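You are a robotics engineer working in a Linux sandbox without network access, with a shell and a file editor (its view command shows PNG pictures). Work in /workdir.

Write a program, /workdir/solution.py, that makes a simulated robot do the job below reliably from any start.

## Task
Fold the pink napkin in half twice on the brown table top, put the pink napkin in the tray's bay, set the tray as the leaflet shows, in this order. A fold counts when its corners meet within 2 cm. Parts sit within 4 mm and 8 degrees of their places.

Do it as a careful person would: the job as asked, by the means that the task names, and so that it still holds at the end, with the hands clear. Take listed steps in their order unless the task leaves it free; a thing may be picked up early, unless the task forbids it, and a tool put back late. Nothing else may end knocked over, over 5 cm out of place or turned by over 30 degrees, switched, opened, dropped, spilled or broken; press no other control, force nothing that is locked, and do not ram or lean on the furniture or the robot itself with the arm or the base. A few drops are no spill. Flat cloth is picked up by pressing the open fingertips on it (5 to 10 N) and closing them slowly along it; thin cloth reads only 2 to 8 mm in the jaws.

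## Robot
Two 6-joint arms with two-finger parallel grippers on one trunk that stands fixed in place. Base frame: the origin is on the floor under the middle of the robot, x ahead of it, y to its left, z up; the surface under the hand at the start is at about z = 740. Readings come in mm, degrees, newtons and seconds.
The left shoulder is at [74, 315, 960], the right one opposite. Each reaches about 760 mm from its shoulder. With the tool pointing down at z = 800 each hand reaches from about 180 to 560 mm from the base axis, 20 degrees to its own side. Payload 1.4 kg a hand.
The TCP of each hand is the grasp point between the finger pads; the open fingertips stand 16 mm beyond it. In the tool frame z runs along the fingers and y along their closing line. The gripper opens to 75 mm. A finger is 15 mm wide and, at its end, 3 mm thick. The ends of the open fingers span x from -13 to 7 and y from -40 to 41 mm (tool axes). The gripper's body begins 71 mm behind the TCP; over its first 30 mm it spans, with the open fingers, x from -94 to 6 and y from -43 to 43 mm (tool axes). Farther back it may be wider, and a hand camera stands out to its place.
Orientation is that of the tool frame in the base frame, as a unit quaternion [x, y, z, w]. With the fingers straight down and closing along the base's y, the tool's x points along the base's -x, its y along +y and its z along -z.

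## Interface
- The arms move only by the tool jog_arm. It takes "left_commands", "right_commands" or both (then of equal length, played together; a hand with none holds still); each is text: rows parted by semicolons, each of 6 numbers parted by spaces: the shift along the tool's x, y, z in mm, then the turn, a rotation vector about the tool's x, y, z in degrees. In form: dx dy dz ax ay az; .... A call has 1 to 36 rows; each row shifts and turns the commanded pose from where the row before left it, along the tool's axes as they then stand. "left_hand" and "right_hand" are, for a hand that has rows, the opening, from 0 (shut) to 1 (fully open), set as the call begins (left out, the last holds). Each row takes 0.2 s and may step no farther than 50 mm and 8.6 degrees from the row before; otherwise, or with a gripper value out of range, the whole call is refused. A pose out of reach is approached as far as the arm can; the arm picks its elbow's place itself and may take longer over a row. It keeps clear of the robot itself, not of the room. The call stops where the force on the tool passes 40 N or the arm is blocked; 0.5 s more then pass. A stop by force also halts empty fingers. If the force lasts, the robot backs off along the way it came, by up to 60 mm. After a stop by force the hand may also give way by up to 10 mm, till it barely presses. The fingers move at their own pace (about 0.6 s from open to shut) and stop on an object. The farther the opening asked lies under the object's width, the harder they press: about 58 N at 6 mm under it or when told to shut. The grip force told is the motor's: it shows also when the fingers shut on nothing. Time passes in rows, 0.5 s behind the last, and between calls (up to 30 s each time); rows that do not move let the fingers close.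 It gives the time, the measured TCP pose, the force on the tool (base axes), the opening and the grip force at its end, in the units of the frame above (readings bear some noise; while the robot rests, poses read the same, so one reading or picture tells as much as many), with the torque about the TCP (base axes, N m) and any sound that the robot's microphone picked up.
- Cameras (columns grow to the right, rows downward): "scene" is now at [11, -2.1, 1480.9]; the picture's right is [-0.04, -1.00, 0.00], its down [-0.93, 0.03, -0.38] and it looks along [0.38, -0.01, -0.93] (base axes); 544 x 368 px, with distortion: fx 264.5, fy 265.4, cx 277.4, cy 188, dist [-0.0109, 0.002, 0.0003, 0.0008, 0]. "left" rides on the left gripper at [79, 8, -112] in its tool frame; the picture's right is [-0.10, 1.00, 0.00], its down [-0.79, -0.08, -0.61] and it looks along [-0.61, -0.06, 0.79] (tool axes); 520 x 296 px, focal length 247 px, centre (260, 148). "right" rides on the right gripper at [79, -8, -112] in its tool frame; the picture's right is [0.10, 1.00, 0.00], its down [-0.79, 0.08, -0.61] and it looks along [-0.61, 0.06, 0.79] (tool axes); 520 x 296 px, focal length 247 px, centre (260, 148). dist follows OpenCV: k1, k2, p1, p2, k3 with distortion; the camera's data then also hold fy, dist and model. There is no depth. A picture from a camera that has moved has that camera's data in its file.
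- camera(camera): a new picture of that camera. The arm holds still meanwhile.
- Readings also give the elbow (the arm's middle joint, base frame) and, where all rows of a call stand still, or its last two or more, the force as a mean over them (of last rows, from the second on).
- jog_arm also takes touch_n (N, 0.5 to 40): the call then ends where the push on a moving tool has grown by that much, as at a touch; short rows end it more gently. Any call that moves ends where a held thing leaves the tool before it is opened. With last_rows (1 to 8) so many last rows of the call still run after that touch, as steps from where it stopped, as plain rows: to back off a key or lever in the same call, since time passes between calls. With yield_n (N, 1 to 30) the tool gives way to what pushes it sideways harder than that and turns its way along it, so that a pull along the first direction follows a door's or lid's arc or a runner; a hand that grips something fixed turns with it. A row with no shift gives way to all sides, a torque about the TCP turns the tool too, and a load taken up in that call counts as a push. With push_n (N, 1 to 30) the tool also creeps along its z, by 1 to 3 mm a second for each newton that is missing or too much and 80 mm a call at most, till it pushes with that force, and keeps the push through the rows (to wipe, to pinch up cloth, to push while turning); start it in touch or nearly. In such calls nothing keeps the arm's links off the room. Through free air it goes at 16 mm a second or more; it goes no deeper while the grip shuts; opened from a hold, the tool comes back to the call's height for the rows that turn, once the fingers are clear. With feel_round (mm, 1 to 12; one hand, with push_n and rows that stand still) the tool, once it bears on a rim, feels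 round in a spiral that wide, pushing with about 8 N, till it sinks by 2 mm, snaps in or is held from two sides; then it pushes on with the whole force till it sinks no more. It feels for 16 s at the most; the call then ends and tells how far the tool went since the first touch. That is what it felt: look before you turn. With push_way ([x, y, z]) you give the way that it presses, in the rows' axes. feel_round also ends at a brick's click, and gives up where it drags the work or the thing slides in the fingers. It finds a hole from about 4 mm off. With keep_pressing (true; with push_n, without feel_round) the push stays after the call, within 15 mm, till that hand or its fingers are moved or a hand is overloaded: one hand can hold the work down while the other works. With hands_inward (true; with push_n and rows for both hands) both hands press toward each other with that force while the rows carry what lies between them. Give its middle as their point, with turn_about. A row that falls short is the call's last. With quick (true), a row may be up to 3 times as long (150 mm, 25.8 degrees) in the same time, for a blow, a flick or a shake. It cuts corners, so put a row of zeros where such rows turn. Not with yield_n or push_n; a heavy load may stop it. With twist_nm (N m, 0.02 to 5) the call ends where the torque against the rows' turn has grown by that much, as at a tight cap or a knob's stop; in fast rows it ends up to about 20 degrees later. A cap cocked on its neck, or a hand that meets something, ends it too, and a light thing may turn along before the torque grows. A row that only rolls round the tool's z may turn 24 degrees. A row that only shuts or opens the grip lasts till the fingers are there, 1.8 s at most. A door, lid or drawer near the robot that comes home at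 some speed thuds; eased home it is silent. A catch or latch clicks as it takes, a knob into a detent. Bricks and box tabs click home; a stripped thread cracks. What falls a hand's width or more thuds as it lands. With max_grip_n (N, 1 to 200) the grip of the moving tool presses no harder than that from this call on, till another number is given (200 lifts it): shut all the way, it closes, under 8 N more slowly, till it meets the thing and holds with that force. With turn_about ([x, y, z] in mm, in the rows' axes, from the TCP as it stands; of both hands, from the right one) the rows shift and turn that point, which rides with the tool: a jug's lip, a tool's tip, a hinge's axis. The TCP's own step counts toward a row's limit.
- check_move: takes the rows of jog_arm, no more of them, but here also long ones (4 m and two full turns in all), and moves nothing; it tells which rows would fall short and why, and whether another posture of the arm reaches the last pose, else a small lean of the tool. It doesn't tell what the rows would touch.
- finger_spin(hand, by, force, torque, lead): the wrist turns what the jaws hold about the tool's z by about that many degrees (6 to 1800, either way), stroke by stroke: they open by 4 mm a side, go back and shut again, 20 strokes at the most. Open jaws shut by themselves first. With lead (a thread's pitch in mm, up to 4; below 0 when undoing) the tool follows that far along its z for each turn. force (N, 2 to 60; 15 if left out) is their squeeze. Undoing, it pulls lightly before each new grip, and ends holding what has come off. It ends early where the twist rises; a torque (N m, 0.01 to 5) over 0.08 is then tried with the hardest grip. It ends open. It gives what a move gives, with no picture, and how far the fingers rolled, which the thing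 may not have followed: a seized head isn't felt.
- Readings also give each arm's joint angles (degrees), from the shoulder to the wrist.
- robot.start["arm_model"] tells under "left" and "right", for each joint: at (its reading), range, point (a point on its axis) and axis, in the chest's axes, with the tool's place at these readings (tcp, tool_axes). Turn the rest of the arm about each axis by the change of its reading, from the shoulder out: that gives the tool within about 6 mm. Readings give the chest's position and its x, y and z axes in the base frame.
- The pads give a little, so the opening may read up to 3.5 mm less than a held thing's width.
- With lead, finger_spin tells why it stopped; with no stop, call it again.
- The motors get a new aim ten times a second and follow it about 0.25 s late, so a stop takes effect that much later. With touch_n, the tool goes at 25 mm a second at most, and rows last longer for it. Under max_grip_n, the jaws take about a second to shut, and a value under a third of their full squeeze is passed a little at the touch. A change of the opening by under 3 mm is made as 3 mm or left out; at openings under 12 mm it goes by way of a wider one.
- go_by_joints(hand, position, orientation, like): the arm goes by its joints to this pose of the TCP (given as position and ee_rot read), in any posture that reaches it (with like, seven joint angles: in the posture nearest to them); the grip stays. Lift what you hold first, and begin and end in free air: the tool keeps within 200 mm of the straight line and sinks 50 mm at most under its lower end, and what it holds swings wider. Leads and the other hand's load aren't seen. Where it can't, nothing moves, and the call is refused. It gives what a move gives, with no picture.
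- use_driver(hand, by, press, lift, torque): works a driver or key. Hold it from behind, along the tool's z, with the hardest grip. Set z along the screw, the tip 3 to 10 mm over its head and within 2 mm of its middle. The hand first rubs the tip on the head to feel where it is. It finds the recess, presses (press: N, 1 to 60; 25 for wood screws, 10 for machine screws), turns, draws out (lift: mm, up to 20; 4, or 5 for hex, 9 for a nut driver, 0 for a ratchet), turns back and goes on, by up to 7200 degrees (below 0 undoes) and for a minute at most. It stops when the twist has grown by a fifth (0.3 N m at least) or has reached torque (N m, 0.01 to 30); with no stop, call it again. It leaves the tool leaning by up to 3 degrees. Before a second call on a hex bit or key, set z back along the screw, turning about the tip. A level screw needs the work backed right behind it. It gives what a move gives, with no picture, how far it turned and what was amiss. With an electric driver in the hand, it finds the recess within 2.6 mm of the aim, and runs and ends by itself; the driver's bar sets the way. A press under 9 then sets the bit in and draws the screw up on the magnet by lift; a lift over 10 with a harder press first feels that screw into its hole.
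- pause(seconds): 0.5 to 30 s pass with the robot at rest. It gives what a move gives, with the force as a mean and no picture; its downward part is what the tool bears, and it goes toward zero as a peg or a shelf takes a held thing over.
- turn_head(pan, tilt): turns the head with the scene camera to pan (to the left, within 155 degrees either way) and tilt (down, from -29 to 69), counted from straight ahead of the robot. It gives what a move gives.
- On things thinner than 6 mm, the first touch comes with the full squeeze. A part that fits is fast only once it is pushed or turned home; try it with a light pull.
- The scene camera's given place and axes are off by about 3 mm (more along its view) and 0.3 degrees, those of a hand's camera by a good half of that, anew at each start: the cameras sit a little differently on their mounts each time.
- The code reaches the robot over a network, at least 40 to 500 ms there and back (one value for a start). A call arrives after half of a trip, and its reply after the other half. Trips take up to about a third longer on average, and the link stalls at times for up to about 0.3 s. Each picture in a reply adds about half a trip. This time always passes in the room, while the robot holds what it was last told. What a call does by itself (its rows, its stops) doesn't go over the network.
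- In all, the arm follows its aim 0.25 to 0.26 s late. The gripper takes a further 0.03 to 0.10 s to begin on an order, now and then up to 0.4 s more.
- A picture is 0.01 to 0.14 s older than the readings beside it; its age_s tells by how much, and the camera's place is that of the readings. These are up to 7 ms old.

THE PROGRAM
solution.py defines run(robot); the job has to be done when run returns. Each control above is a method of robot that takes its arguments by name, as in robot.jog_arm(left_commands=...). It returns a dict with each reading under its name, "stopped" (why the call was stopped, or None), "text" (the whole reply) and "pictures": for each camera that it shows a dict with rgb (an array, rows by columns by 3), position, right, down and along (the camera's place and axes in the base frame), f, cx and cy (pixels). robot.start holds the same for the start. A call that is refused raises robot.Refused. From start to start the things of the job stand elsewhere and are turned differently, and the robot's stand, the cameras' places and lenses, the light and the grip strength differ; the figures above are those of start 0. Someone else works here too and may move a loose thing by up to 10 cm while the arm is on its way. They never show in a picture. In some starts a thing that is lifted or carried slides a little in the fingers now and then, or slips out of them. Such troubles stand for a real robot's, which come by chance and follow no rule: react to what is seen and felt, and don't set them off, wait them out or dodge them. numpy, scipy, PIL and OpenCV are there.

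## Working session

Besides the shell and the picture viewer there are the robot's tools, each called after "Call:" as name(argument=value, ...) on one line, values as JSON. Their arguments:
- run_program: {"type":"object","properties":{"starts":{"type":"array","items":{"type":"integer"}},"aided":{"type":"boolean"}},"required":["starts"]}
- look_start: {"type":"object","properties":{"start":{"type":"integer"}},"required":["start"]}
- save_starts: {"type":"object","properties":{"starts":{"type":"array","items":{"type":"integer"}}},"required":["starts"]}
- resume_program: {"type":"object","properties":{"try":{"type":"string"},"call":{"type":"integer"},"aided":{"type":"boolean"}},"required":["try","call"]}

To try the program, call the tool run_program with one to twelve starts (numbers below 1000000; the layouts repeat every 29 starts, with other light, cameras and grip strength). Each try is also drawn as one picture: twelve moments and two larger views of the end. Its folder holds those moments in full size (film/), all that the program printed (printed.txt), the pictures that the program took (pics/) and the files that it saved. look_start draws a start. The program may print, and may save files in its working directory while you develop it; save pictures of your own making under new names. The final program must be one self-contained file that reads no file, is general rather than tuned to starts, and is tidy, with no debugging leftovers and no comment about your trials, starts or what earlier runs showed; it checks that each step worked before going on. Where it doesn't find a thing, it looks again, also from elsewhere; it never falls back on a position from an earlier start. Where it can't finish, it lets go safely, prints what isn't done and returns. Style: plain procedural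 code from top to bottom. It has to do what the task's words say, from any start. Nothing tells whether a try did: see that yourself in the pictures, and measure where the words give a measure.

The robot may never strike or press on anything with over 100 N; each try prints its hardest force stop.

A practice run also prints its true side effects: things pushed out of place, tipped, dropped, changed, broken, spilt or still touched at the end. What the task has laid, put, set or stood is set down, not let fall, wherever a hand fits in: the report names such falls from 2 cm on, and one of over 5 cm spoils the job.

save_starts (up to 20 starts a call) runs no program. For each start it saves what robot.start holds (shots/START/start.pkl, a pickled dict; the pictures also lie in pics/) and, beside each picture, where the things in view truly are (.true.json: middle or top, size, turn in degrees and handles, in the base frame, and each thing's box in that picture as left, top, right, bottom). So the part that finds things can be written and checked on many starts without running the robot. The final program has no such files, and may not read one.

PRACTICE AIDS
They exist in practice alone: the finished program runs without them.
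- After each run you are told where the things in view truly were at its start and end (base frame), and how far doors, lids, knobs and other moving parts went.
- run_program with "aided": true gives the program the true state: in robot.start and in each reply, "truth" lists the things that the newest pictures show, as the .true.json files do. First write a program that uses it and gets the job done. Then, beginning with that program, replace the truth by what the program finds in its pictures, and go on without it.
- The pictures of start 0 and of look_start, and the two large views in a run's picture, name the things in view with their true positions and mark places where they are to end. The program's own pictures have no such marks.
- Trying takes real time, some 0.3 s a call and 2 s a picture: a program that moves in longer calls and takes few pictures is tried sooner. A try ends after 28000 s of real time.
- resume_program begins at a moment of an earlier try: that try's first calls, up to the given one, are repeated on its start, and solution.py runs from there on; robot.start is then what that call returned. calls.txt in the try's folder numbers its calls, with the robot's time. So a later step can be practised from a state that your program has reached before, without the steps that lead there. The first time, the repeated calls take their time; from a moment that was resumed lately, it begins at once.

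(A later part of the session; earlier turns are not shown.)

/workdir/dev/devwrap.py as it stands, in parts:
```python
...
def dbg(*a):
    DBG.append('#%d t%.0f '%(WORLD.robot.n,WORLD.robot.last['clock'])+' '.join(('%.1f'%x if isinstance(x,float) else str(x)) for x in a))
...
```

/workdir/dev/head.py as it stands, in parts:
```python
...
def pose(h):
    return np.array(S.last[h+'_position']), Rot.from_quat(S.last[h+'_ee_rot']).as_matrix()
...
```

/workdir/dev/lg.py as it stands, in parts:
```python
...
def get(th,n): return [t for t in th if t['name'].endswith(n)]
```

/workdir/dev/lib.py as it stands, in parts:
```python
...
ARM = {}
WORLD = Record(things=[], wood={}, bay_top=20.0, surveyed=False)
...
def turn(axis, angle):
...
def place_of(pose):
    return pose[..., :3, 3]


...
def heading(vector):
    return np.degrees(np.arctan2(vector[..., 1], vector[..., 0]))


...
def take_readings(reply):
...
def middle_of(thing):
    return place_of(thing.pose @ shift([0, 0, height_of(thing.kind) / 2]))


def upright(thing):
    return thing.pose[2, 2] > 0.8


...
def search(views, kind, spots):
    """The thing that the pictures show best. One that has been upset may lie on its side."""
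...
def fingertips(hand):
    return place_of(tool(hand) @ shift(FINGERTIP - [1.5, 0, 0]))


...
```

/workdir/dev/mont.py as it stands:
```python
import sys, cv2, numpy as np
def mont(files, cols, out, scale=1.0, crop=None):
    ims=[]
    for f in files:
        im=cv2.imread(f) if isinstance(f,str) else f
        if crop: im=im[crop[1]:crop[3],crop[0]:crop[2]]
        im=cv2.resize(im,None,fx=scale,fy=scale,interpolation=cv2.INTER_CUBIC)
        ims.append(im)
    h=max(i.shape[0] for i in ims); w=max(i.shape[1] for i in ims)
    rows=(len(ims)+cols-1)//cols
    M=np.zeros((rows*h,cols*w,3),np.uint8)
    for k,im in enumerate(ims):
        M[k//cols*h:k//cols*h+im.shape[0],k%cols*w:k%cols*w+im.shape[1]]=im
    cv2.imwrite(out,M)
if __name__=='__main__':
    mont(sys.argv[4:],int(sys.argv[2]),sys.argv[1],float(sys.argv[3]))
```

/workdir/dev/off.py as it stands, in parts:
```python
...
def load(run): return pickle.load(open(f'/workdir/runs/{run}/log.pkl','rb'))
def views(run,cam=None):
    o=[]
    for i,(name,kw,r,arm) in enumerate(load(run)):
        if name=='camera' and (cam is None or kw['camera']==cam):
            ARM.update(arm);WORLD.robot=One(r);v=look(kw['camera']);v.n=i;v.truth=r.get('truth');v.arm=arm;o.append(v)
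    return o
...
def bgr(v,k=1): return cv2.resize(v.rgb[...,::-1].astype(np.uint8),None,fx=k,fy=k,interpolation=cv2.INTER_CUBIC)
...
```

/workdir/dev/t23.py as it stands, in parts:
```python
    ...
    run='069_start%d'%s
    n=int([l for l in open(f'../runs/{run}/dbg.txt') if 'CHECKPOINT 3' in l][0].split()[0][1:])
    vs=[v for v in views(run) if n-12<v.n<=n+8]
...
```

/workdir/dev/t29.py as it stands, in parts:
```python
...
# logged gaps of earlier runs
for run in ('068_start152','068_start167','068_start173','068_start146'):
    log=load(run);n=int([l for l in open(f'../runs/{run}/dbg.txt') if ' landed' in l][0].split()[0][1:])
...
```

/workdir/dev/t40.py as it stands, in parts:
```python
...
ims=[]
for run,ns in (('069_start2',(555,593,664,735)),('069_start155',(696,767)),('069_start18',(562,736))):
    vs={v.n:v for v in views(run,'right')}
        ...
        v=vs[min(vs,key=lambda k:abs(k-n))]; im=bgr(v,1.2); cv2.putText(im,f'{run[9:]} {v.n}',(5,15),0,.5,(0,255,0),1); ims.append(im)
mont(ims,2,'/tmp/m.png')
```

```bash
cd /workdir/dev; diff src_068/40_napkin.py src/40_napkin.py | head -150
```

```text
6a7
> FLAP = 48.0
109a111,114
> def holds_cloth(hand):
>     return 1.0 < ARM[hand].width < 14
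> 
> 
111c116
<     if not all(1.0 < ARM[hand].width < 14 for hand in hands):
---
>     if not all(map(holds_cloth, hands)):
124c129
< def pinch(grips, force=7):
---
> def pinch(grips, force):
133a139,149
> 
> 
> def pinch_with_both(grips):
>     """A hand that misses tries again with another opening, while the other one keeps its hold."""
>     pinch(grips, 7)
>     for width, inward in ((60, 0), (42, 5), (68, 9)):
>         missed = {hand: grip @ shift([-inward, 0, 0]) for hand, grip in grips.items() if not holds_cloth(hand)}
>         for hand, grip in missed.items():
>             glide(hand, raised(grip, 25), 6, within=2, **{hand + '_hand': width / JAWS})
>         if missed:
>             pinch(missed, 9)
180c196
< def lift_and_lay(outline, paths, width, last_rows):
---
> def lift_and_lay(outline, paths, last_rows):
183c199
<         approach(hand, path[0], width)
---
>         approach(hand, path[0], PINCH_WIDTH)
185c201
<     pinch({hand: path[0] for hand, path in paths.items()})
---
>     pinch_with_both({hand: path[0] for hand, path in paths.items()})
201c217
< def turn_napkin_over(attempt):
---
> def turn_napkin_over():
204,205c220,221
<     start, width = line_across(outline, FLIPROW)
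<     hang = NAPKIN - FLIPROW - PINCH_WIDTH / 2
---
>     start, width = line_across(outline, FLAP)
>     hang = NAPKIN - FLAP - PINCH_WIDTH / 2
215c231
<     lift_and_lay(outline, plan_lay(start, ends, width - 4 * (attempt % 3), keys_to, (0, 15, 30)), PINCH_WIDTH, 33)
---
>     lift_and_lay(outline, plan_lay(start, ends, width, keys_to, (0, 15, 30)), 33)
219c235
< def first_fold(attempt):
---
> def first_fold():
226c242,243
<         return ((start[0, 3] - end[0, 3], 185, 12), (trail, 176, 10), (0.88 * trail, 160, 5), (0.72 * trail, 147, 5), (0.42 * trail, 80, 9), (0, 7, 15))
---
>         return ((start[0, 3] - end[0, 3], 185, 12), (trail, 176, 10), (0.88 * trail, 160, 5),
>                 (0.72 * trail, 147, 5), (0.42 * trail, 80, 9), (0, 7, 15))
232,233c249
<     paths = plan_lay(start, ends, width - 4 * (attempt % 3), keys_to, (30, 15))
<     lift_and_lay(outline, paths, PINCH_WIDTH - 10 * (attempt % 2), 34)
---
>     lift_and_lay(outline, plan_lay(start, ends, width, keys_to, (30, 15)), 34)
239,240c255,258
< # Where the hands take the strip, from the right end of its crease: (across, along).
< CREASE_HOLD, CORNER_HOLD = np.array([16.0, 36, 0]), np.array([126.0, 20, 0])
---
> # Where the left hand takes the strip, from the right end of its crease, and where the right hand
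> # takes it, from the corners at that end: (across, along).
> CREASE_HOLD, CORNER_HOLD = np.array([16.0, 36, 0]), np.array([-28.0, 22, 0])
> LAST_ROWS = 14
249c267
< def hold_poses(strip):
---
> def hold_poses(strip, corner=(155, 0, 0)):
252,253c270,271
<             strip @ scoop_pose([55, CORNER_HOLD[1] + 8, 0], 102, 40, 50, -15),
<             strip @ scoop_pose(CORNER_HOLD, 102, 40, 50, -15))
---
>             strip @ scoop_pose([55, CORNER_HOLD[1] + 6, 0], 102, 40, 50, -15),
>             strip @ scoop_pose(corner + CORNER_HOLD, 102, 40, 50, -15))
283,285c301,303
< def clamp(hand, pose, width, ahead=0 * UP):
<     """Bring the upper finger down on what lies on the lower one, going ahead so as not to drag it back."""
<     end = shift(ahead) @ pose @ shift([0, 6 - width / 2, 0])
---
> def clamp(hand, pose, width, back=0 * UP):
>     """Bring the upper finger down on what lies on the lower one. Going back draws all layers taut."""
>     end = shift(back) @ pose @ shift([0, 6 - width / 2, 0])
291c309
< def scoop(hand, pose, width, run_up, ahead=0.0):
---
> def scoop(hand, pose, width, run_up, back=0.0):
295c313,314
<     clamp(hand, raised(pose, 1), width, ahead * unit(run_up))
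---
>     clamp(hand, raised(pose, 1), width, back * (0.4 * UP - unit(run_up)))
> 
296a316,322
> def corner_of(points, near, ways):
>     """The outermost corner of an outline near a point, looking these ways along x and y."""
>     close = points[norm(points[:, :2] - near[:2], axis=1) < 45]
>     if len(close) < 8:
>         return None
>     reach = close[:, :2] @ ways
>     return (close[reach > reach.max() - 3].mean(0) + [*ways, 0]) * [1, 1, 0]
298c324,325
< def take_strip_end(outline, strip):
---
> 
> def take_strip_end(outline, strip, corner):
301c328
<     crease, entry, corner = hold_poses(strip)
---
>     crease, entry, corner = hold_poses(strip, corner)
319,333c346,364
< def carry_paths(yaw, goals):
<     """Arcs over the strip's middle. The left hand rolls, as when turning a page."""
<     angles = np.linspace(0, np.pi, 37)[1:]
<     shares, paths = 0.35 * (1 - np.cos(angles)) + 0.3 * angles / np.pi, {}
<     for hand, goal in goals.items():
<         start = fingertips(hand)
<         height = ARC * norm(goal - start) / 2 - 20
<         points = start + np.outer(shares, goal - start) + np.outer(height * np.sin(angles), UP)
<         if hand == 'left':
<             turned = np.clip((angles / np.pi - 0.05) / 0.8, 0, 1)
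<             poses = tool_pose(points, yaw - 20 + 8 * turned, 40 + 15 * np.sin(angles), 90 - 165 * turned)
<         else:
<             poses = tool_pose(points, yaw + 102, 40 - 25 * shares, 90) @ turn(Y, -15)
<         paths[hand] = eased(hand, poses @ shift([1.5, 0, 0] - FINGERTIP))
<     return paths
---
> def carry_path(hand, strip, goal):
>     """An arc over the strip's middle, then a low last stretch that lays the upper half taut.
> 
>     The left hand rolls on the way, as when turning a page, as far as its wrist allows.
>     """
>     start, angles, yaw = fingertips(hand), np.linspace(0, np.pi, 34)[1:], heading(strip[:3, 0])
>     last = 65 * strip[:3, 1] - 18 * UP
>     shares = 0.35 * (1 - np.cos(angles)) + 0.3 * angles / np.pi
>     points = start + np.outer(shares, goal - last - start) + np.outer(60 * np.sin(angles), UP)
>     if hand == 'left':
>         rolls = np.arange(-75, -44, 5)
>         roll = rolls[np.minimum(leeway(hand, tool_pose(np.tile(points[-1] + 12 * UP, (7, 1)), yaw - 20, 42, rolls)), 9).argmax()]
>         turned = np.clip((angles / np.pi - 0.05) / 0.85, 0, 1)
>         dbg('roll', roll)  # DEV
```

```bash
cd /workdir/dev; cat > t41.py <<'E'
from off import *
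import glob,re,os
def corners(log,n):
    for i in range(n,0,-1):
        for t in log[i][2].get('truth') or []:
            if 'napkin' in t['name']: return np.array(t['own_corners'])
def I(v): return '%4d%4d'%tuple(np.round(v[:2]))
print('run       | hold c1-tip, c2-tip (z) | left hold  | tip-c0 | c0 slid | final c1-tip c2-tip | c1-c0 | c2-c0| c3-c0 | max')
for d in sorted(glob.glob('../runs/06[689]_*')):
    run=os.path.basename(d);txt=open(d+'/dbg.txt').read()
    g=lambda tag:[int(x) for x in re.findall(r'#(\d+) t\d+ '+tag+' ',txt)]
    if not (g('corner') and g('landed') and g('NAP3')): continue
    log=[e for e in load(run) if e[3] is not None]
    a,b,c=g('corner')[-1],g('landed')[-1],g('NAP3')[-1]
    yaw=float(re.findall(r'strip \[\s*\S+\s+\S+\s+(\S+?)\s*\]',txt)[-1]);R=turn(Z,-yaw)[:3,:3]
    ARM.update(log[a][3]);take_readings(log[a][2]);ta=fingertips('right');la=fingertips('left');ca=corners(log,a)
    ARM.update(log[b][3]);take_readings(log[b][2]);tb=fingertips('right');lb=fingertips('left');cb=corners(log,b);cc=corners(log,c)
    cp=corners(log,a+1)
    # which of c1,c2 belong to the held end
    m=norm(cc[:,None]-cc[None],axis=-1).max()
    print(run[:3],'%4s'%run[9:],'|',I(R@(ca[1]-ta)),I(R@(ca[2]-ta)),'%3d'%(ca[1][2]-740),'|',I(R@(la-ta)),I(R@(lb-tb)),'|',I(R@(tb-cb[0])),'%3d'%(tb[2]-740),'|',I(R@(cb[0]-cp[0])),'|',I(R@(cc[1]-tb)),I(R@(cc[2]-tb)),'|',I(R@(cc[1]-cc[0])),I(R@(cc[2]-cc[0])),I(R@(cc[3]-cc[0])),'%3d'%m)
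E
python3 t41.py
```

```text
run       | hold c1-tip, c2-tip (z) | left hold  | tip-c0 | c0 slid | final c1-tip c2-tip | c1-c0 | c2-c0| c3-c0 | max
066  116 |   35  -8   28 -12  24 | -100   7  -99 -12 |  -32 -21  16 |    4 -10 |   31  35   34  28 |   -1  14    3   7   -3  -8  22
066  119 |   29 -18   24 -22  33 |  -98   5 -100  -7 |  -34 -18  17 |    6  -8 |   27  33   32  28 |   -9  13   -4   8   -2  -7  21
066  121 |   24 -12   17 -19  35 | -102   1 -105 -13 |  -26 -34  11 |    2  -1 |   20  35   24  27 |   -7  -1   -3  -8  -16 -27  31
066  130 |   25  -3   25 -11  23 | -102   7 -107 -13 |  -15 -70  49 |   -2   8 |   20  38   26  32 |    5 -31   11 -38    9 -17  39
066  131 |   27 -14   24 -19  35 | -102   4 -103  -9 |  -27 -19  14 |    5 -12 |   18  32   23  27 |   -8  13   -4   9    9  -1  22
066  135 |   22 -12   20 -16  31 | -101   2 -105  -9 |  -26 -58  50 |    4  -4 |   13  41   15  36 |  -13 -17  -11 -22    1  -7  24
066  138 |   29  -8   22 -12  25 |  -98   8  -96 -12 |  -14 -23  17 |    6  -4 |    7  68   13  57 |   -6  45   -1  34    1 -10  55
066  142 |   26 -13   25 -17  31 |  -99   6  -98 -11 |  -36 -28  16 |    7  -6 |   14  32   24  33 |  -21   4  -11   5    1  -6  24
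068  145 |   25  -5   19 -12  30 | -103   4  -97  -9 |  -21 -37  12 |    7  -4 |   21   2   23   4 |   -6 -35   -4 -33   -1  -7  52
068  146 |   -3 -10    6 -15  20 | -112  11 -109 -13 |   -5 -32  11 |    5  -6 |  -14  51   13  36 |  -23  15    3   0    8  -7  38
068  148 |  -13 -23   22  -8  30 | -114  11 -118 -17 |  -30 -10  16 |    2  -8 |  -45 -76   25  16 |  -75 -86   -5   6  -14  23 125
068  150 |  -72 -33   13 -13   9 | -116  10 -120 -19 |   80 -24  17 |    7   2 | -156 -43    7  22 |  -77 -69   86  -4   95  -2 184
068  152 |   33 -10   30 -16  27 |  -99   6  -99 -10 |  -24 -40  17 |    3   4 |   34  34   36  30 |   10  -6   13 -11    5  -8  17
068  155 |   37 -14   32 -17  27 |  -99   4 -111 -12 |  -20 -45  13 |   -1   5 |   37  24   35  19 |   14 -21   12 -26   -1  -7  36
068  159 |   22  -6   20 -12  23 | -108  12 -109 -18 |  -26 -23  18 |    5 -11 |   27  22   33  21 |   -3  -5    3  -6    2  -5  31
068  164 |   15  -8    8 -12  25 | -111  10 -113 -11 |  -24 -53  43 |    3  -3 |   18  45   16  39 |   -6  -9   -8 -15   -3  -5  17
068  167 |   32 -14   24 -17  30 | -100   4  -92  -6 |  -32 -31  11 |    5  -5 |   36  34   36  32 |   -1   2   -1   0   -3 -10  12
068  171 |   29 -11   26 -18  28 | -100   5 -101 -14 |  -34 -33  18 |    5  -4 |   34  20   36  18 |   -4 -12   -2 -14    2  -5  30
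068  173 |   18   1   14  -5  25 | -110   8 -112 -15 |  -21 -35  12 |    5  -7 |   18  45   23  43 |   -8   6   -3   3    2  -4  13
069    0 |   35 -15   28 -22  34 |  -93   1  -88  -9 |  -31 -51  11 |    1  12 |   38  30   34  34 |    6 -22    2 -18    0  -8  23
069   12 |   20 -13   16 -19  34 | -106  -2 -103 -12 |  -17 -43  13 |    5   9 |   28  -8   33 -10 |    8 -52   13 -54    7  -5  61
069  146 |   44 -10   39 -14  27 |  -99   4  -98 -15 |  -26 -37  11 |    3   5 |   36  33   39  27 |    9  -4   12 -10   -3  -7  15
069  148 |   27 -11   23 -16  36 | -101   0  -98 -13 |  -29 -44  12 |    4   4 |   28  42   28  39 |   -1  -3   -1  -6    0  -6   6
069  150 |   21 -13   19 -17  33 | -110  -2 -112  -8 |   -9 -35  13 |    4   3 |   18  30   20  26 |   10  -5   11  -9   -3  -6  15
069  155 |   28 -17   21 -21  33 |  -99   2  -95 -11 |  -36 -34  12 |    8   1 |   36  28   33  24 |   -8  -9  -10 -13   -4  -3  26
069  160 | -165 -25   32 -14  19 | -151   6 -155 -17 |  175 -63  13 |  -18  52 | -157  42   95 -73 |   20 -21  272-137  143 -20 304
069  164 |   24 -12   17 -15  33 |  -97  -2 -100 -10 |  -22 -42  12 |    3   5 |   21  36   21  32 |   -1  -8   -1 -12   -1  -6  13
069   18 |   28  -8   25 -17  29 | -103   4 -102 -13 |  -12 -66  13 |   -4  31 |   31  -3   37  -7 |   15 -72   21 -76    3 -16  83
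069    2 |   27 -13   23 -18  31 | -103   3  -96 -13 |  -24 -46  15 |    7  13 |   33   1   32   1 |    3 -47    2 -47    1  -6  57
069   20 |   19  -9   16 -14  35 | -108   0 -102 -13 |  -23 -59  11 |   -1  16 |   27  42   25  42 |    0 -19   -2 -19    0  -5  21
069    4 |   29  -5   25 -10  28 | -103   6  -95 -11 |  -28 -58  15 |    3  16 |   37  42   39  43 |    5 -18    7 -17    1  -6  18
```

```bash
cd /workdir/dev; for v in 065 066 068; do echo "== $v"; awk '/^def second_fold/{f=1} /into the bay/{f=0} f' src_$v/40_napkin.py | grep -v '# DEV' | tail -n +9; done; grep -h "^ARC\|^NSHORT\|^FSHORT\|FSIDE *=" ../runs/066_start116/solution.py ../runs/068_start145/solution.py
```

```text
== 065
                                     [side + CORNER_HOLD[0] + 5, end - CORNER_HOLD[1] - FSHORT, 12]]))
    paths = carry_paths(strip, dict(zip(SIDE, goals)))
    follow({hand: path[:20] for hand, path in paths.items()})
    follow({hand: path[20:] for hand, path in paths.items()})
    jog({hand: np.zeros((3, 6)) for hand in SIDE}, left_hand=14 / JAWS, right_hand=14 / JAWS)
    ways = {'left': [-32 * across + 8 * UP, -36 * across + 50 * UP], 'right': [SWEEP * along + 14 * UP, SWEEP * along + 55 * UP]}
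    follow({hand: lines([path[-1]] + [shift(by) @ path[-1] for by in ways[hand]], 6) for hand, path in paths.items()})
    for hand in SIDE:
        park(hand)


def drag_path(grip, goal):
    """Low over the tray's wall, so that the napkin trails flat behind its crease."""
    by = place_of(goal - grip) * [1, 1, 0]
    keys = [grip, shift(DRAGH * UP + 30 * unit(by)) @ grip, shift(DRAGH * UP - 50 * unit(by)) @ raised(goal, -TRAY_FLOOR), goal]
    return eased('right', lines(keys, 9))


def put_napkin_in_bay():
    outline = napkin_outline()
    frame = flat_pose(outline.mean(0), heading(WORLD.tray[:3, 0]))
    local = carried(inv(frame), outline)
    near, far = (edge_at(local, X, way) for way in (-1, 1))
    crease = frame @ shift([(near + far) / 2, edge_at(local, Y, -1, near + 50, far - 50), 0])
    anchor = crease @ tip_pose([0, 95, 0], -90, 25)
    approach('left', anchor, 0, 40)
    follow({'left': line(tool('left'), raised(anchor, 4), 6)}, free=False)
    ARM['left'].push = -3 * UP
    follow({'left': [raised(anchor, 4)]}, free=False)
    grip = crease @ scoop_pose([0, 20, 0], 90, 40, 50)
    held = scoop('right', grip, 50, 36 * crease[:3, 1])
    lift_off(['left'], 50)
    assert held
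    goal = WORLD.tray @ shift([-35, -85, TRAY_FLOOR + 3]) @ inv(crease) @ grip @ shift([0, -19, 0])
    path = drag_path(tool('right'), goal)
    follow({'right': path[:len(path) // 2]})
    follow({'right': path[len(path) // 2:]})
    open_to('right', 16)
    away = -crease[:3, 1]
    follow({'right': lines([path[-1], shift(24 * away + 8 * UP) @ path[-1], shift(30 * away + 60 * UP) @ path[-1]], 6)})
    for hand in SIDE:
        park(hand)
== 066
    holds = {hand: carried(inv(strip), fingertips(hand)[None])[0] for hand in SIDE}

    # Pull the strip taut and toward the right arm, then see where its other end has got to.
    follow({hand: lines([tool(hand), raised(tool(hand), 25), shift(35 * UP - pull * strip[:3, 1]) @ tool(hand)], 7)
            for hand, pull in zip(SIDE, PULLS)})
    expect_cloth(*SIDE)
    local, end = carried(inv(strip), napkin_outline()), left - right - 80
    seen = edge_at(local, Y, 1, 100, 150) - 4, edge_at(local, X, 1, end - 70, end - 15)
    end = (seen[0] + end) / 2 if abs(seen[0] - end) < 12 else end
    side = seen[1] - (far - crease + 4) if abs(seen[1] - NAPKIN / 2) < 45 else 0

    goals = carried(strip, np.array([[side + CREASE_HOLD[0], end - CREASE_HOLD[1] - NSHORT, 26],
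                                     [side + CORNER_HOLD[0] + FSIDE, end - CORNER_HOLD[1] - FSHORT, 12]]))
    follow(carry_paths(heading(strip[:3, 0]), dict(zip(SIDE, goals))))
    across, along = strip[:3, 0], strip[:3, 1]
    draw_off(14, {'left': (-32 * across + 8 * UP, -36 * across + 50 * UP),
                  'right': (15 * along + 14 * UP, 15 * along + 55 * UP)})


== 068
    take_strip_end(outline, strip)
    holds = {hand: carried(inv(strip), fingertips(hand)[None])[0] for hand in SIDE}

    # Pull the strip taut and toward the right arm, then see where its other end has got to.
    pull = np.clip(strip[1, 3] + NAPKIN - 110, 22, 110)
    follow({hand: lines([tool(hand), raised(tool(hand), 25), shift(35 * UP - (pull + more) * strip[:3, 1]) @ tool(hand)], 7)
            for hand, more in zip(SIDE, (0, 10))})
    expect_cloth(*SIDE)
    local, end = carried(inv(strip), napkin_outline()), left - right - pull - 13
    seen = edge_at(local, Y, 1, 100, 150) - 4, edge_at(local, X, 1, end - 70, end - 15)
    end = (seen[0] + end) / 2 if abs(seen[0] - end) < 12 else end
    side = seen[1] - (far - crease + 4) if abs(seen[1] - NAPKIN / 2) < 45 else 0

    goals = carried(strip, np.array([[side + CREASE_HOLD[0], end - CREASE_HOLD[1] - NSHORT, 26],
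                                     [side + CORNER_HOLD[0] + FSIDE, end - CORNER_HOLD[1] - FSHORT, 12]]))
    follow(carry_paths(heading(strip[:3, 0]), dict(zip(SIDE, goals))))
    across, along = strip[:3, 0], strip[:3, 1]
    draw_off(14, {'left': (-32 * across + 8 * UP, -36 * across + 50 * UP)})
    look('left')
    peek('left', fingertips('right') + 20 * along, 0, 15, distance=250, room=25, slant=22)
    if VAR()[0] == 0:
        draw_off(24, {'right': (11 * UP, 50 * UP)})
    elif VAR()[0] == 1:
        there = ARM['right'].goal
        for k in (1, 2):
            follow({'right': [there @ shift([0, 7.5 * k, 0])]}, right_hand=(2 + 15 * k) / JAWS)
        r4('opened')
        there = ARM['right'].goal
        follow({'right': lines([there, raised(there, 14), shift(45 * UP + 15 * along) @ there], 7)})
    look('left'), look('right')


FLIPROW, ARC, PULLS, NSHORT, FSHORT, FSIDE = 48, 0.7, (72, 82), 10, 14, 5
FLIPROW, ARC, NSHORT, FSHORT, FSIDE = 48, 0.7, 14, 18, 5
```

```bash
cd /workdir/dev; cat > t42.py <<'E'
from off import *
import re
ims=[]
for run in ('068_start145','068_start155','068_start171','068_start167','069_start2','069_start18','069_start148','069_start146'):
    txt=open(f'../runs/{run}/dbg.txt').read();n=int(re.findall(r'#(\d+) t\d+ NAP3 ',txt)[-1])
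    vs=[v for v in views(run,'right') if v.n<=n+2]
    v=vs[-1]; im=bgr(v,1.2); cv2.putText(im,f'{run} {v.n}/{n}',(5,15),0,.5,(0,255,0),1); ims.append(im)
mont(ims,2,'/tmp/m.png')
E
python3 t42.py
```

```text
(no output)
```

View /tmp/m.png

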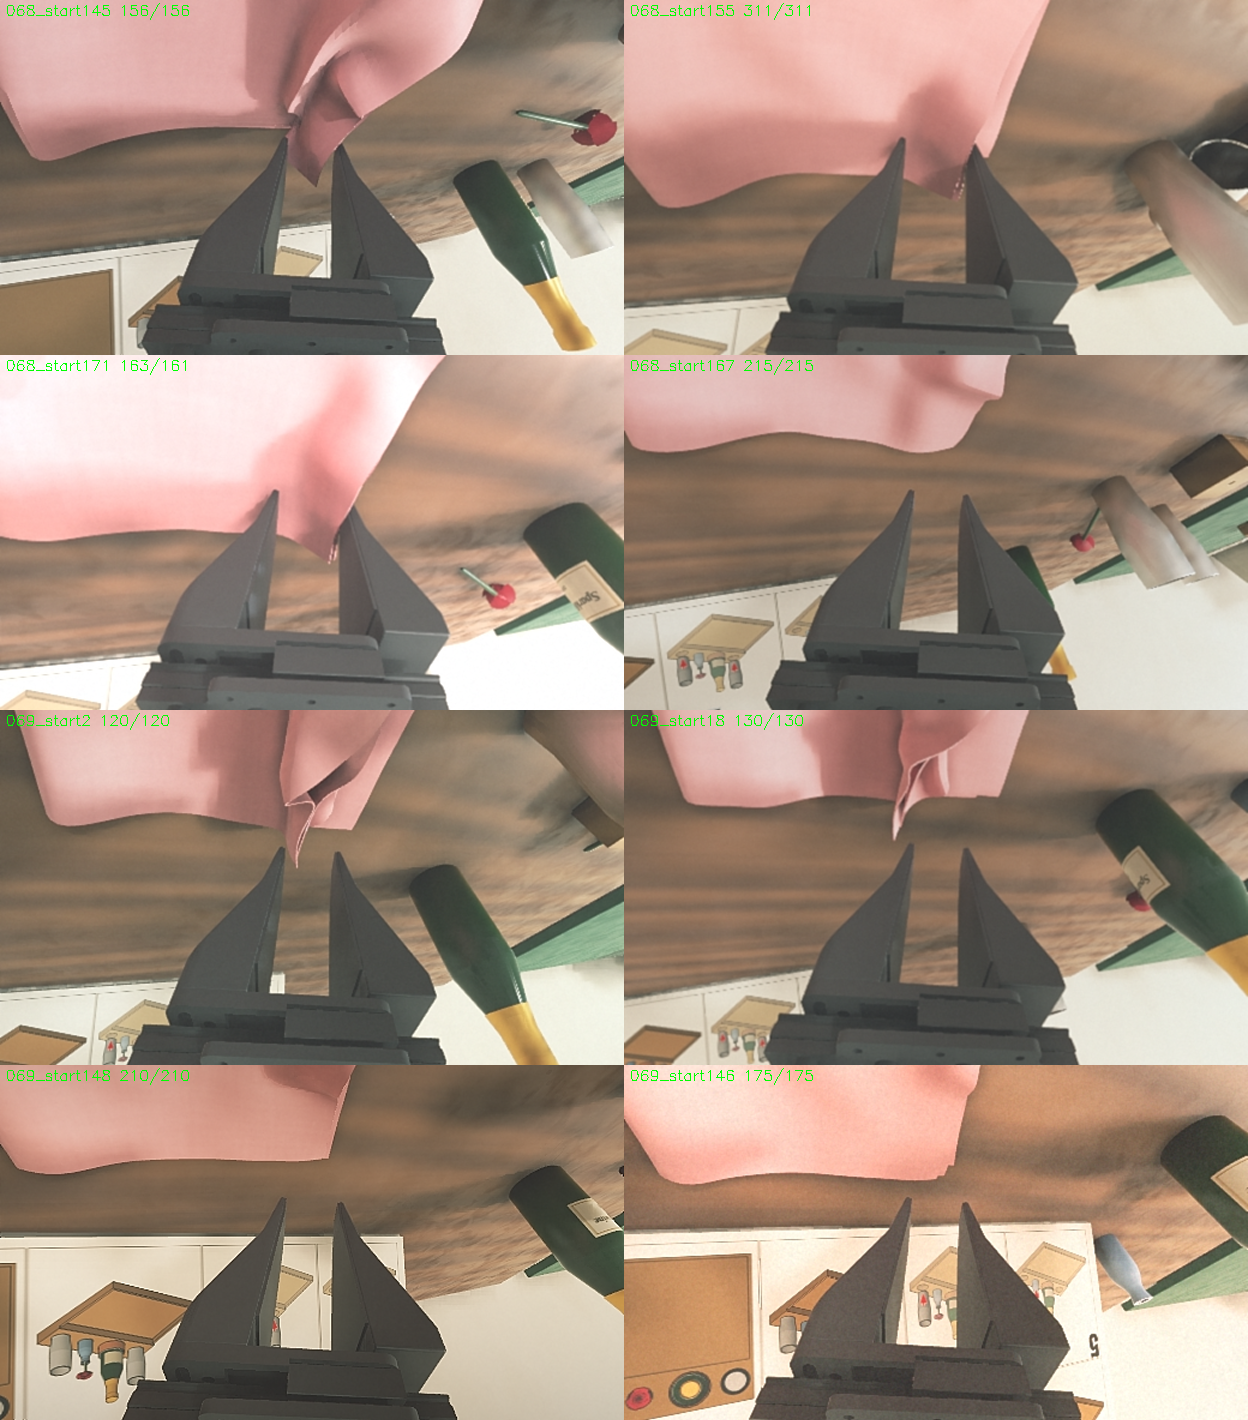

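```bash
cd /workdir/dev; cat > t43.py <<'E'
import glob,re,os,sys,numpy as np
rows=[]
for d in sorted(glob.glob('../runs/%s_*'%sys.argv[1])):
    prev=None;var=None
    for l in open(d+'/dbg.txt'):
        m=re.search(r'var (.*)',l)
        if m: var=m.group(1).strip()
        m=re.match(r'#\d+ t\d+ (NAP3|scooped|dry|dryoff|there|NAP4) c0 \[(.*?)\] x \[(.*?)\] y \[(.*?)\] z \[(.*?)\] MAX (\S+) top (\S+) \[(\S+), (\S+)\]',l)
        if not m: continue
        tag=m.group(1);P=np.array([list(map(float,m.group(k).split())) for k in (3,4,5)]);w=float(m.group(9))
        if tag=='scooped': s=P-prev;w0=w;Ps=P;top0=top
        elif tag in('dryoff','NAP4'):
            t=P-Ps;rows.append((var,tag,d[-8:].split('t')[-1],w0,top0,s[1,1:],t[1,1:],(P-prev0)[0,1:]))
        if tag in('NAP3','dryoff'): prev=prev0=P;top=float(m.group(7))
for r in sorted(rows,key=lambda r:(r[0],r[1])): print(r[0],r[1],'%4s'%r[2],'w',r[3],'top',r[4],'scoop',r[5].astype(int),'drag',r[6].astype(int),'x',r[7].astype(int))
E
python3 t43.py 069
```

```text
40 34 0 NAP4   12 w 2.5 top 38.0 scoop [-2 -6 -1] drag [ -5 -20   2] x [-3  3 -1]
40 34 0 NAP4  146 w 2.7 top 21.0 scoop [1 2 0] drag [-3 -5  2] x [-1 -2  1]
40 34 0 NAP4  164 w 9.7 top 25.0 scoop [1 2 1] drag [ -8 -11   1] x [-2 -2  0]
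40 34 0 NAP4    4 w 2.7 top 25.0 scoop [2 3 1] drag [-4 -5  8] x [ 0  1 -3]
40 34 10 NAP4    0 w 2.9 top 25.0 scoop [-3 -9  0] drag [-1  3  9] x [-2 -6  0]
40 34 10 NAP4  148 w 2.3 top 31.0 scoop [-5 -6  0] drag [-6 -4  8] x [-3 -4  3]
40 34 10 NAP4  155 w 2.2 top 25.0 scoop [1 4 0] drag [-11 -15   3] x [ 2  4 -2]
40 34 10 NAP4   18 w 1.9 top 33.0 scoop [0 3 0] drag [-10  -9   7] x [-2 -3 -4]
40 42 16 NAP4  150 w 7.0 top 29.0 scoop [  0 -10   0] drag [ 0 -2  2] x [-1  4 -1]
40 42 16 NAP4    2 w 5.5 top 49.0 scoop [-2 -7  1] drag [ 4 -3  6] x [-3  6 -3]
40 42 16 NAP4   20 w 2.8 top 34.0 scoop [-1 -2 -1] drag [ 1 -3  4] x [0 1 0]
52 28 0 dryoff   12 w 3.5 top 39.0 scoop [39 41  0] drag [-3 -3  0] x [-14  -7   0]
52 28 0 dryoff  146 w 3.8 top 29.0 scoop [0 0 0] drag [-2 -4  0] x [1 1 1]
52 28 0 dryoff  164 w 4.0 top 29.0 scoop [0 1 0] drag [-1 -2 -1] x [0 0 0]
52 28 0 dryoff    4 w 2.4 top 26.0 scoop [-4 -2  0] drag [-7 -8 -1] x [6 3 1]
52 34 10 dryoff    0 w 2.2 top 31.0 scoop [17 -3  0] drag [-2 -7  3] x [-4 10  0]
52 34 10 dryoff  148 w 2.9 top 30.0 scoop [ 0  0 -1] drag [-1 -5  0] x [0 4 0]
52 34 10 dryoff  155 w 1.9 top 33.0 scoop [ 2  6 -1] drag [-10 -14  -1] x [0 9 2]
52 34 10 dryoff   18 w 1.9 top 41.0 scoop [10 12  0] drag [11 10 -1] x [-17  -5   0]
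52 34 18 dryoff  150 w 2.9 top 27.0 scoop [-4 -8  0] drag [-5 -4  1] x [4 5 1]
52 34 18 dryoff    2 w 2.0 top 36.0 scoop [18 11  0] drag [ 0 -1 -1] x [-8  6  1]
52 34 18 dryoff   20 w 2.8 top 35.0 scoop [15 -4  0] drag [ 0 -6  0] x [-5 15  1]
```

```bash
cd /workdir/runs; awk '/CHECKPOINT 1$/{f=1} /CHECKPOINT 2/{f=0} f' 069_start160/dbg.txt | cut -c1-220; grep -h "pinched" 06[89]*/dbg.txt | awk '{print $(NF-1),$NF}' | tr -d '[],' | tr '\n' ';'; echo; grep -h "STOPPED\|MISHAP\|CROWD\|SHORT\|REFUSED" 069*/dbg.txt | sed 's/^#[0-9]* t[0-9]* //; s/row [0-9]*//' | cut -c1-110 | sort | uniq -c | sort -rn
```

```text
#104 t238 CHECKPOINT 1
#104 t238 NAP1 c0 [494 171 743] c3 [-208    7   -2] c1 [  -3 -318   -1] c2-c1 [-218    3   -1] top 28.0 [15.7, 15.7]
#110 t254 line [441.9   3.7  -1.1] 320.8 depth 269.7
#110 t254 lay [380.5  28.9  -1.1] [-35  10] 15 220.0
#116 t273 SHORT ['right hand out of reach, approached as far as the arm can: row 1 (row 1: the arm would meet the other arm; short by 7.0 mm and 1.0 degrees)']
#118 t274 still 185 0.3
#120 t277 SHORT ['right hand out of reach, approached as far as the arm can: row 1 (row 1: the arm would meet the other arm; short by 4.0 mm and 1.0 degrees)']
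#121 t278 SHORT ['right hand out of reach, approached as far as the arm can: row 1 (row 1: the arm would meet the other arm; short by 4.0 mm and 1.0 degrees)']
#127 t292 pinched c0 [508 159 741] c3 [-202   18    0] c1 [ -33 -314    0] c2-c1 [-184    9    0] top 28.0 [0.0, 2.3]
#135 t312 pinched c0 [502 163 742] c3 [-160   23   -1] c1 [ -28 -318   -1] c2-c1 [-177   23    0] top 28.0 [1.7, 2.3]
#136 t317 hang c0 [621 178 748] c3 [-19  14  65] c1 [ -10 -316   32] c2-c1 [-8 22 -7] top 191.0 [1.7, 2.3]
#137 t325 laid c0 [564 177 741] c3 [-76  30   4] c1 [ -50 -316    0] c2-c1 [ 3 26  0] top 26.0 [1.7, 2.3]
#139 t328 STOPPED stopped in row 6 (left hand): the arm was blocked (arm near the other arm); the commanded pose is now the measured one {}
#139 t328 MISHAP stopped in row 6 (left hand): the arm was blocked (arm near the other arm); the commanded pose is now the measured one
#141 t331 SHORT ['left hand out of reach, approached as far as the arm can: row 1 (row 1: the arm would meet the other arm; short by 13.0 mm and 1.0 degrees)']
#152 t353 plan left flute h62 p30 w69 457,221 to 410,522 room 26
#155 t364 confirm 0.77 [-2.3  0.6 -1.6]
#159 t373 gripped 43.2 of 45.0
#163 t390   load 0.92 1 [0.  1.5 2.5] tilt [-0.5 -0.9]
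#168 t397   lags [-0.4  0.3  2.2  4.5]
#173 t404 left flute 0.72 1,1,-2 true 12,0,0 t0
#177 t408 line [539.6  21.8  -1. ] 310.4 depth 170.2
#177 t408 lay [380.4  48.6  -1. ] [0 0] 30 220.0
#188 t433 still 233 0.3
#195 t446 pinched c0 [535 182 745] c3 [-45  24  -4] c1 [   1 -320   -4] c2-c1 [-1 25  0] top 22.0 [1.7, 0.0]
#202 t459 pinched c0 [536 182 745] c3 [-52  21  -4] c1 [ -14 -319    2] c2-c1 [28 25 -4] top 23.0 [1.7, 1.7]
#203 t465 hang c0 [597 204 918] c3 [-113   -2 -177] c1 [  -7 -315   -5] c2-c1 [ -39    1 -172] top 190.0 [1.7, 1.7]
#204 t473 laid c0 [392 210 745] c3 [93 -9 -4] c1 [ -14 -319    2] c2-c1 [167  -2  -3] top 21.0 [1.7, 1.7]
2.4 1.9;2.2 1.9;1.9 0.0;2.4 1.9;2.4 0.0;2.2 1.9;1.7 2.3;0.0 2.3;1.4 2.6;1.9 2.2;0.0 2.2;2.2 0.0;2.2 3.0;1.8 2.2;2.2 2.3;2.2 1.9;2.2 2.2;1.8 2.2;1.8 2.2;2.2 1.8;1.8 2.2;2.0 2.0;2.0 2.0;2.3 2.3;2.3 2.3;2.2 2.2;2.4 2.4;2.2 1.8;2.2 1.8;1.6 2.3;1.8 2.3;1.9 1.9;2.4 2.4;2.3 2.0;1.7 2.3;1.8 2.2;1.9 2.2;2.2 2.2;2.2 2.2;1.7 1.7;0.0 2.3;1.7 2.3;1.7 0.0;1.7 1.7;2.2 1.8;1.8 1.8;1.7 2.3;1.7 2.3;2.2 2.2;2.2 2.3;2.2 1.8;2.3 1.9;2.0 2.0;2.0 2.4;
     15 MISHAP the right hand finds no way
      8 MISHAP the place for the flute is not to be seen
      6 STOPPED stopped in  (right hand): the held thing left the tool; the commanded pose is now the measured one {}
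      5 MISHAP no hand can take the rose
      4 MISHAP the sleeve has slipped out
      4 MISHAP the fingers have missed the rose
      3 SHORT ['right hand out of reach, approached as far as the arm can:  (row 1: the arm would meet the other arm; 
      2 STOPPED stopped in  (left hand): the held thing left the tool; the commanded pose is now the measured one {}
      2 MISHAP the rose does not go in
      2 MISHAP the flute is not where it was
      2 MISHAP the flute has swung too far in the fingers
      2 MISHAP the flute has slipped out
      1 STOPPED stopped in  (right hand): the held thing left the tool; the commanded pose is now the measured one {'r
      1 STOPPED stopped in  (left hand): the force on the tool passed its limit at 40 N (the readings are from after t
      1 STOPPED stopped in  (left hand): the arm was blocked (arm near the other arm); the commanded pose is now the m
      1 SHORT ['left hand out of reach, approached as far as the arm can:  (row 1: the arm would meet the other arm; s
      1 SHORT ["left hand out of reach, approached as far as the arm can:  (row 3: the arm would meet the robot's body
      1 MISHAP the sleeve is not where it was
      1 MISHAP the sleeve does not go in
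      1 MISHAP the rose has slipped out
      1 MISHAP the place for the vase is not to be seen
      1 MISHAP the place for the bottle is not to be seen
      1 MISHAP the flute has not stayed where it was put
      1 MISHAP the fingers have missed the sleeve
      1 MISHAP the bottle has swung too far in the fingers
      1 MISHAP the bottle has slipped out
      1 MISHAP stopped in  (right hand): the held thing left the tool; the commanded pose is now the measured one
      1 MISHAP stopped in  (left hand): the held thing left the tool; the commanded pose is now the measured one
      1 MISHAP stopped in  (left hand): the arm was blocked (arm near the other arm); the commanded pose is now the me
```

```bash
cd /workdir/runs; grep -B6 -A5 "passed its limit" 069*/dbg.txt | cut -c1-200 | sed 's/069_start//; s/.dbg.txt//'; echo; grep -B8 -A3 "missed the sleeve" 069*/dbg.txt | cut -c1-170| sed 's/069_start//; s/.dbg.txt//'; echo; grep -B3 -A3 "for the vase is not" 069*/dbg.txt | cut -c1-170| sed 's/069_start//; s/.dbg.txt//'; echo;  awk '/CHECKPOINT 6/{f=1} f' 069_start146/dbg.txt | grep -v lags | cut -c1-150 | head -30; grep "plan.*rose" 069_start146/dbg.txt
```

```text
160-#203 t465 hang c0 [597 204 918] c3 [-113   -2 -177] c1 [  -7 -315   -5] c2-c1 [ -39    1 -172] top 190.0 [1.7, 1.7]
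160-#204 t473 laid c0 [392 210 745] c3 [93 -9 -4] c1 [ -14 -319    2] c2-c1 [167  -2  -3] top 21.0 [1.7, 1.7]
160-#206 t478 CHECKPOINT 2
160-#206 t478 NAP2 c0 [360 210 753] c3 [125  -9 -12] c1 [  -9 -319   -1] c2-c1 [194  -2  -8] top 17.0 [15.7, 15.7]
160-#211 t492 strip [ 354.5 -109.7   -2.4] corner [195.3  -5.5] [196.5  -4.    0. ] 313.2 c [ -7 319  -3   0 190   6 117 315]
160-#214 t502 still 138 0.2
160:#216 t507 STOPPED stopped in row 7 (left hand): the force on the tool passed its limit at 40 N (the readings are from after the stop); the commanded pose is now the measured one {
160-#216 t507   slide [20.  -3.7  0. ] [-0.3 -0.3  0.8]
160-#217 t508   slide [ 2.6 -1.6  0. ] [-0.7  1.3  1.5]
160-#218 t509   slide [1.4 0.5 0. ] [-1.3  1.3  0.4]
160-#220 t512 crease c0 [357 209 751] c3 [128  -8 -10] c1 [  -4 -318    0] c2-c1 [192  -2  -7] top 18.0 [1.4, 15.7]
160-#229 t536 corner c0 [357 207 752] c3 [128  -6 -11] c1 [  -1 -319    7] c2-c1 [197   3 -16] top 27.0 [1.4, 1.7]

0-#194 t487   slide [-0.5 -0.7 -0.5] [ 1.6 -0.3 -0.1]
0-#196 t495 scooped c0 [505 143 742] x [ 0  4 13 -1] y [  0 -10 -37  -5] z [ 0  1  2 -1] MAX 39.3 top 44.0 [0.0, 2.9]
0-#201 t507 there c0 [ 444 -144  750] x [0 1 7 0] y [  0 -11 -35   4] z [ 0  1  3 -1] MAX 39.8 top 50.0 [0.0, 2.9]
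0-#203 t512 CHECKPOINT 4
0-#203 t512 NAP4 c0 [ 444 -144  750] x [0 1 7 0] y [  0 -11 -34   4] z [ 0  1  3 -1] MAX 38.8 top 35.0 [0.0, 15.8]
0-#208 t524 plan left sleeve h40 p30 w75 307,424 to 400,52 room 34
0-#210 t530 confirm 0.58 [-1.   5.7 -3.5]
0-#214 t538 gripped 0.0 of 60.6
0:#214 t538 MISHAP the fingers have missed the sleeve
0-#220 t548 survey lost sl 0.00/inf
0-#228 t567 7 bo 59/45 6 | va 59/71 5 | bl 64/0 !!10 | fl 84/50 6 | fl 79/58 5 | ro_ 32/63 8 | sl 54/43 4
0-#229 t567 plan left sleeve h40 p30 w75 323,502 to 400,52 room 24

155-#445 t952 gripped 29.6 of 32.0
155-#450 t967   load 0.46 6 [ -2.6  -2.  -19.1] tilt [0.7 1. ]
155-#450 t967   hole 0.05 [-4.2 -9.9  0. ]
155:#450 t967 MISHAP the place for the vase is not to be seen
155-#454 t982   load 0.75 1 [-7.1 -1.3 -0.1] tilt [1.8 0.8]
155-#459 t989   lags [2.8 5.1 7.1 9.5]
155-#464 t996 left vase 0.79 3,2,1 true 7,-3,0 t0

#403 t812 CHECKPOINT 6
#408 t824 plan left vase h42 p35 w56 588,352 to 400,-52 room 31
#410 t830 confirm 0.84 [-0.5  1.1 -1.3]
#415 t838 gripped 31.1 of 32.0
#420 t850   load 0.95 1 [0.1 0.3 1.1] tilt [-0.5  0.6]
#430 t862 left vase 0.91 4,-2,1 true 2,-5,0 t0
#433 t868 plan right vase h42 p35 w56 402,-56 to 453,-361 room 39
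#435 t873 confirm 0.84 [-2.6 -1.  -0.8]
#438 t880 gripped 31.1 of 32.0
#441 t893   load 0.78 1 [ 1.1 -0.8  1.5] tilt [-0.4 -1. ]
#441 t893   hole 0.88 [-2.1 -4.6  0. ]
#441 t893 AIM err -1,-2,2 t1
#446 t899 D touch -1
#449 t902   load 0.78 1 [ 0.2  0.2 -0. ] tilt [-0.3 -1. ]
#449 t902   hole 0.62 [-0.2  0.2  0. ]
#449 t902 AIM err -1,-1,1 t1
#450 t905   run up [-0.8  0.6 -0.3]
#451 t908   run up [-0.6 -0.7 -0.6]
#463 t920 D low 19[-2,0]
#468 t926 left vase 0.91 -3,-4,-1 true -1,-2,0 t0
#468 t926 CHECKPOINT 7
#471 t932 MISHAP no hand can take the rose
#473 t932 MISHAP no hand can take the rose
#474 t932 survey lost bl 0.61/0.62 fl 0.72/0.71 fl 0.77/0.77 ro 0.27/0.26
#488 t971 7 bl 60/0 4 | fl 82/50 6 | fl 71/61 8 | ro_ 41/47 7
#489 t971 MISHAP no hand can take the rose
#491 t971 MISHAP no hand can take the rose
#492 t971 survey lost bl 0.62/0.62 fl 0.77/0.77 fl 0.72/0.72 ro 0.25/0.25
#506 t1025 7 bl 59/0 4 | fl 83/52 7 | fl 72/61 8 | ro_ 38/48 8
#507 t1025 MISHAP no hand can take the rose
```

```bash
cd /workdir/dev; cat t14.py; cat > t44.py <<'E'
from off import *
n,arm,w,t=pickle.load(open('../runs/069_start146/ck_7.pkl','rb'));ARM.update(arm);vars(WORLD).update(w)
for th in WORLD.things: print(th.kind,place_of(th.pose),middle_of(th),heading(th.pose[:3,2]) if not upright(th) else '')
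print({k:(v.get('centre'),v.get('yaw'),v.get('tilt')) for k,v in t.items() if k in('rose','block')},WORLD.table)
E
python3 t44.py
```

```text
from off import *
L.r4=L.checkpoint=lambda *a:0
def box(nap): return np.concatenate([np.linspace(a,b,60) for a,b in zip(nap,np.roll(nap,-1,0))])
for s in [int(a) for a in sys.argv[1:]] or range(29):
    O=[box(world_from_shot(s))];t0=time.time();out=[];E=[]
    for t in WORLD.things:
        if t.kind=='rose': t.pose=lying_pose('rose',middle_of(t)*[1,1,0]+740*UP,ROSE.get(s,90) if 'ROSE' in globals() else 60)
    L.find_napkin=lambda:O[0]
    def dbg(*a):
        if a[0]=='lay': E.append(flat_pose(a[1],a[1][2]));out.append('lay%s%s%d/%d'%(a[1].astype(int),a[2],a[3],a[4]))
        if a[0]=='CROWDED': out.append('CROWDED')
    L.dbg=dbg;L.lift_and_lay=L.draw_off=lambda *a:0
    def mv(t,p): out.append('%s>%d,%d'%(t.kind[:2],*place_of(p.goal)[:2]));t.pose=p.goal
    L.move_thing=mv
    try:
        with_room(turn_napkin_over)()
        O[0]=box(carried(E[0],np.array([[-255,162,0],[-255,-162,0],[20,-162,0],[20,162,0.]])))
        with_room(first_fold)();out.append('hold %d'%hold_room(E[1]@shift([-10,-162,0])))
    except Mishap as m: out.append('FAIL %s'%m)
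    print(s,' '.join(out).replace('  ',' '),'%.0fs'%(time.time()-t0))
block [356. 384. 740.] [356.  384.  761.5] 
flute [467.8 449.8 739.4] [468.1 449.9 798.4] 
flute [230.3 414.5 740. ] [230.2 414.5 799. ] 
rose [151.7 285.1 739.9] [204.3 308.5 746.9] 23.968486290850468
sleeve [ 453.4 -290.   748. ] [ 453.4 -290.   770. ] 
bottle [ 453.4 -290.   752. ] [ 453.4 -290.   844. ] 
vase [ 453.4 -361.   748. ] [ 453.4 -361.   790. ] 
{'rose': ([205.0, 303.0, 749.0], 112.0, 83), 'block': ([360.0, 385.0, 761.0], -90.0, 0)} [562.   0. 740.]
```

```bash
cd /workdir/runs/069_start146; ls pics | tail -12 | tr '\n' ' '; ls film
```

```text
537_left.json 537_left.png 539_left.json 539_left.png 541_left.json 541_left.png 543_left.json 543_left.png 545_left.json 545_left.png 548_scene.json 548_scene.png 00_0s.png
01_77s.png
02_169s.png
03_279s.png
04_436s.png
05_511s.png
06_608s.png
07_746s.png
08_932s.png
09_940s.png
10_989s.png
11_1039s.png
```

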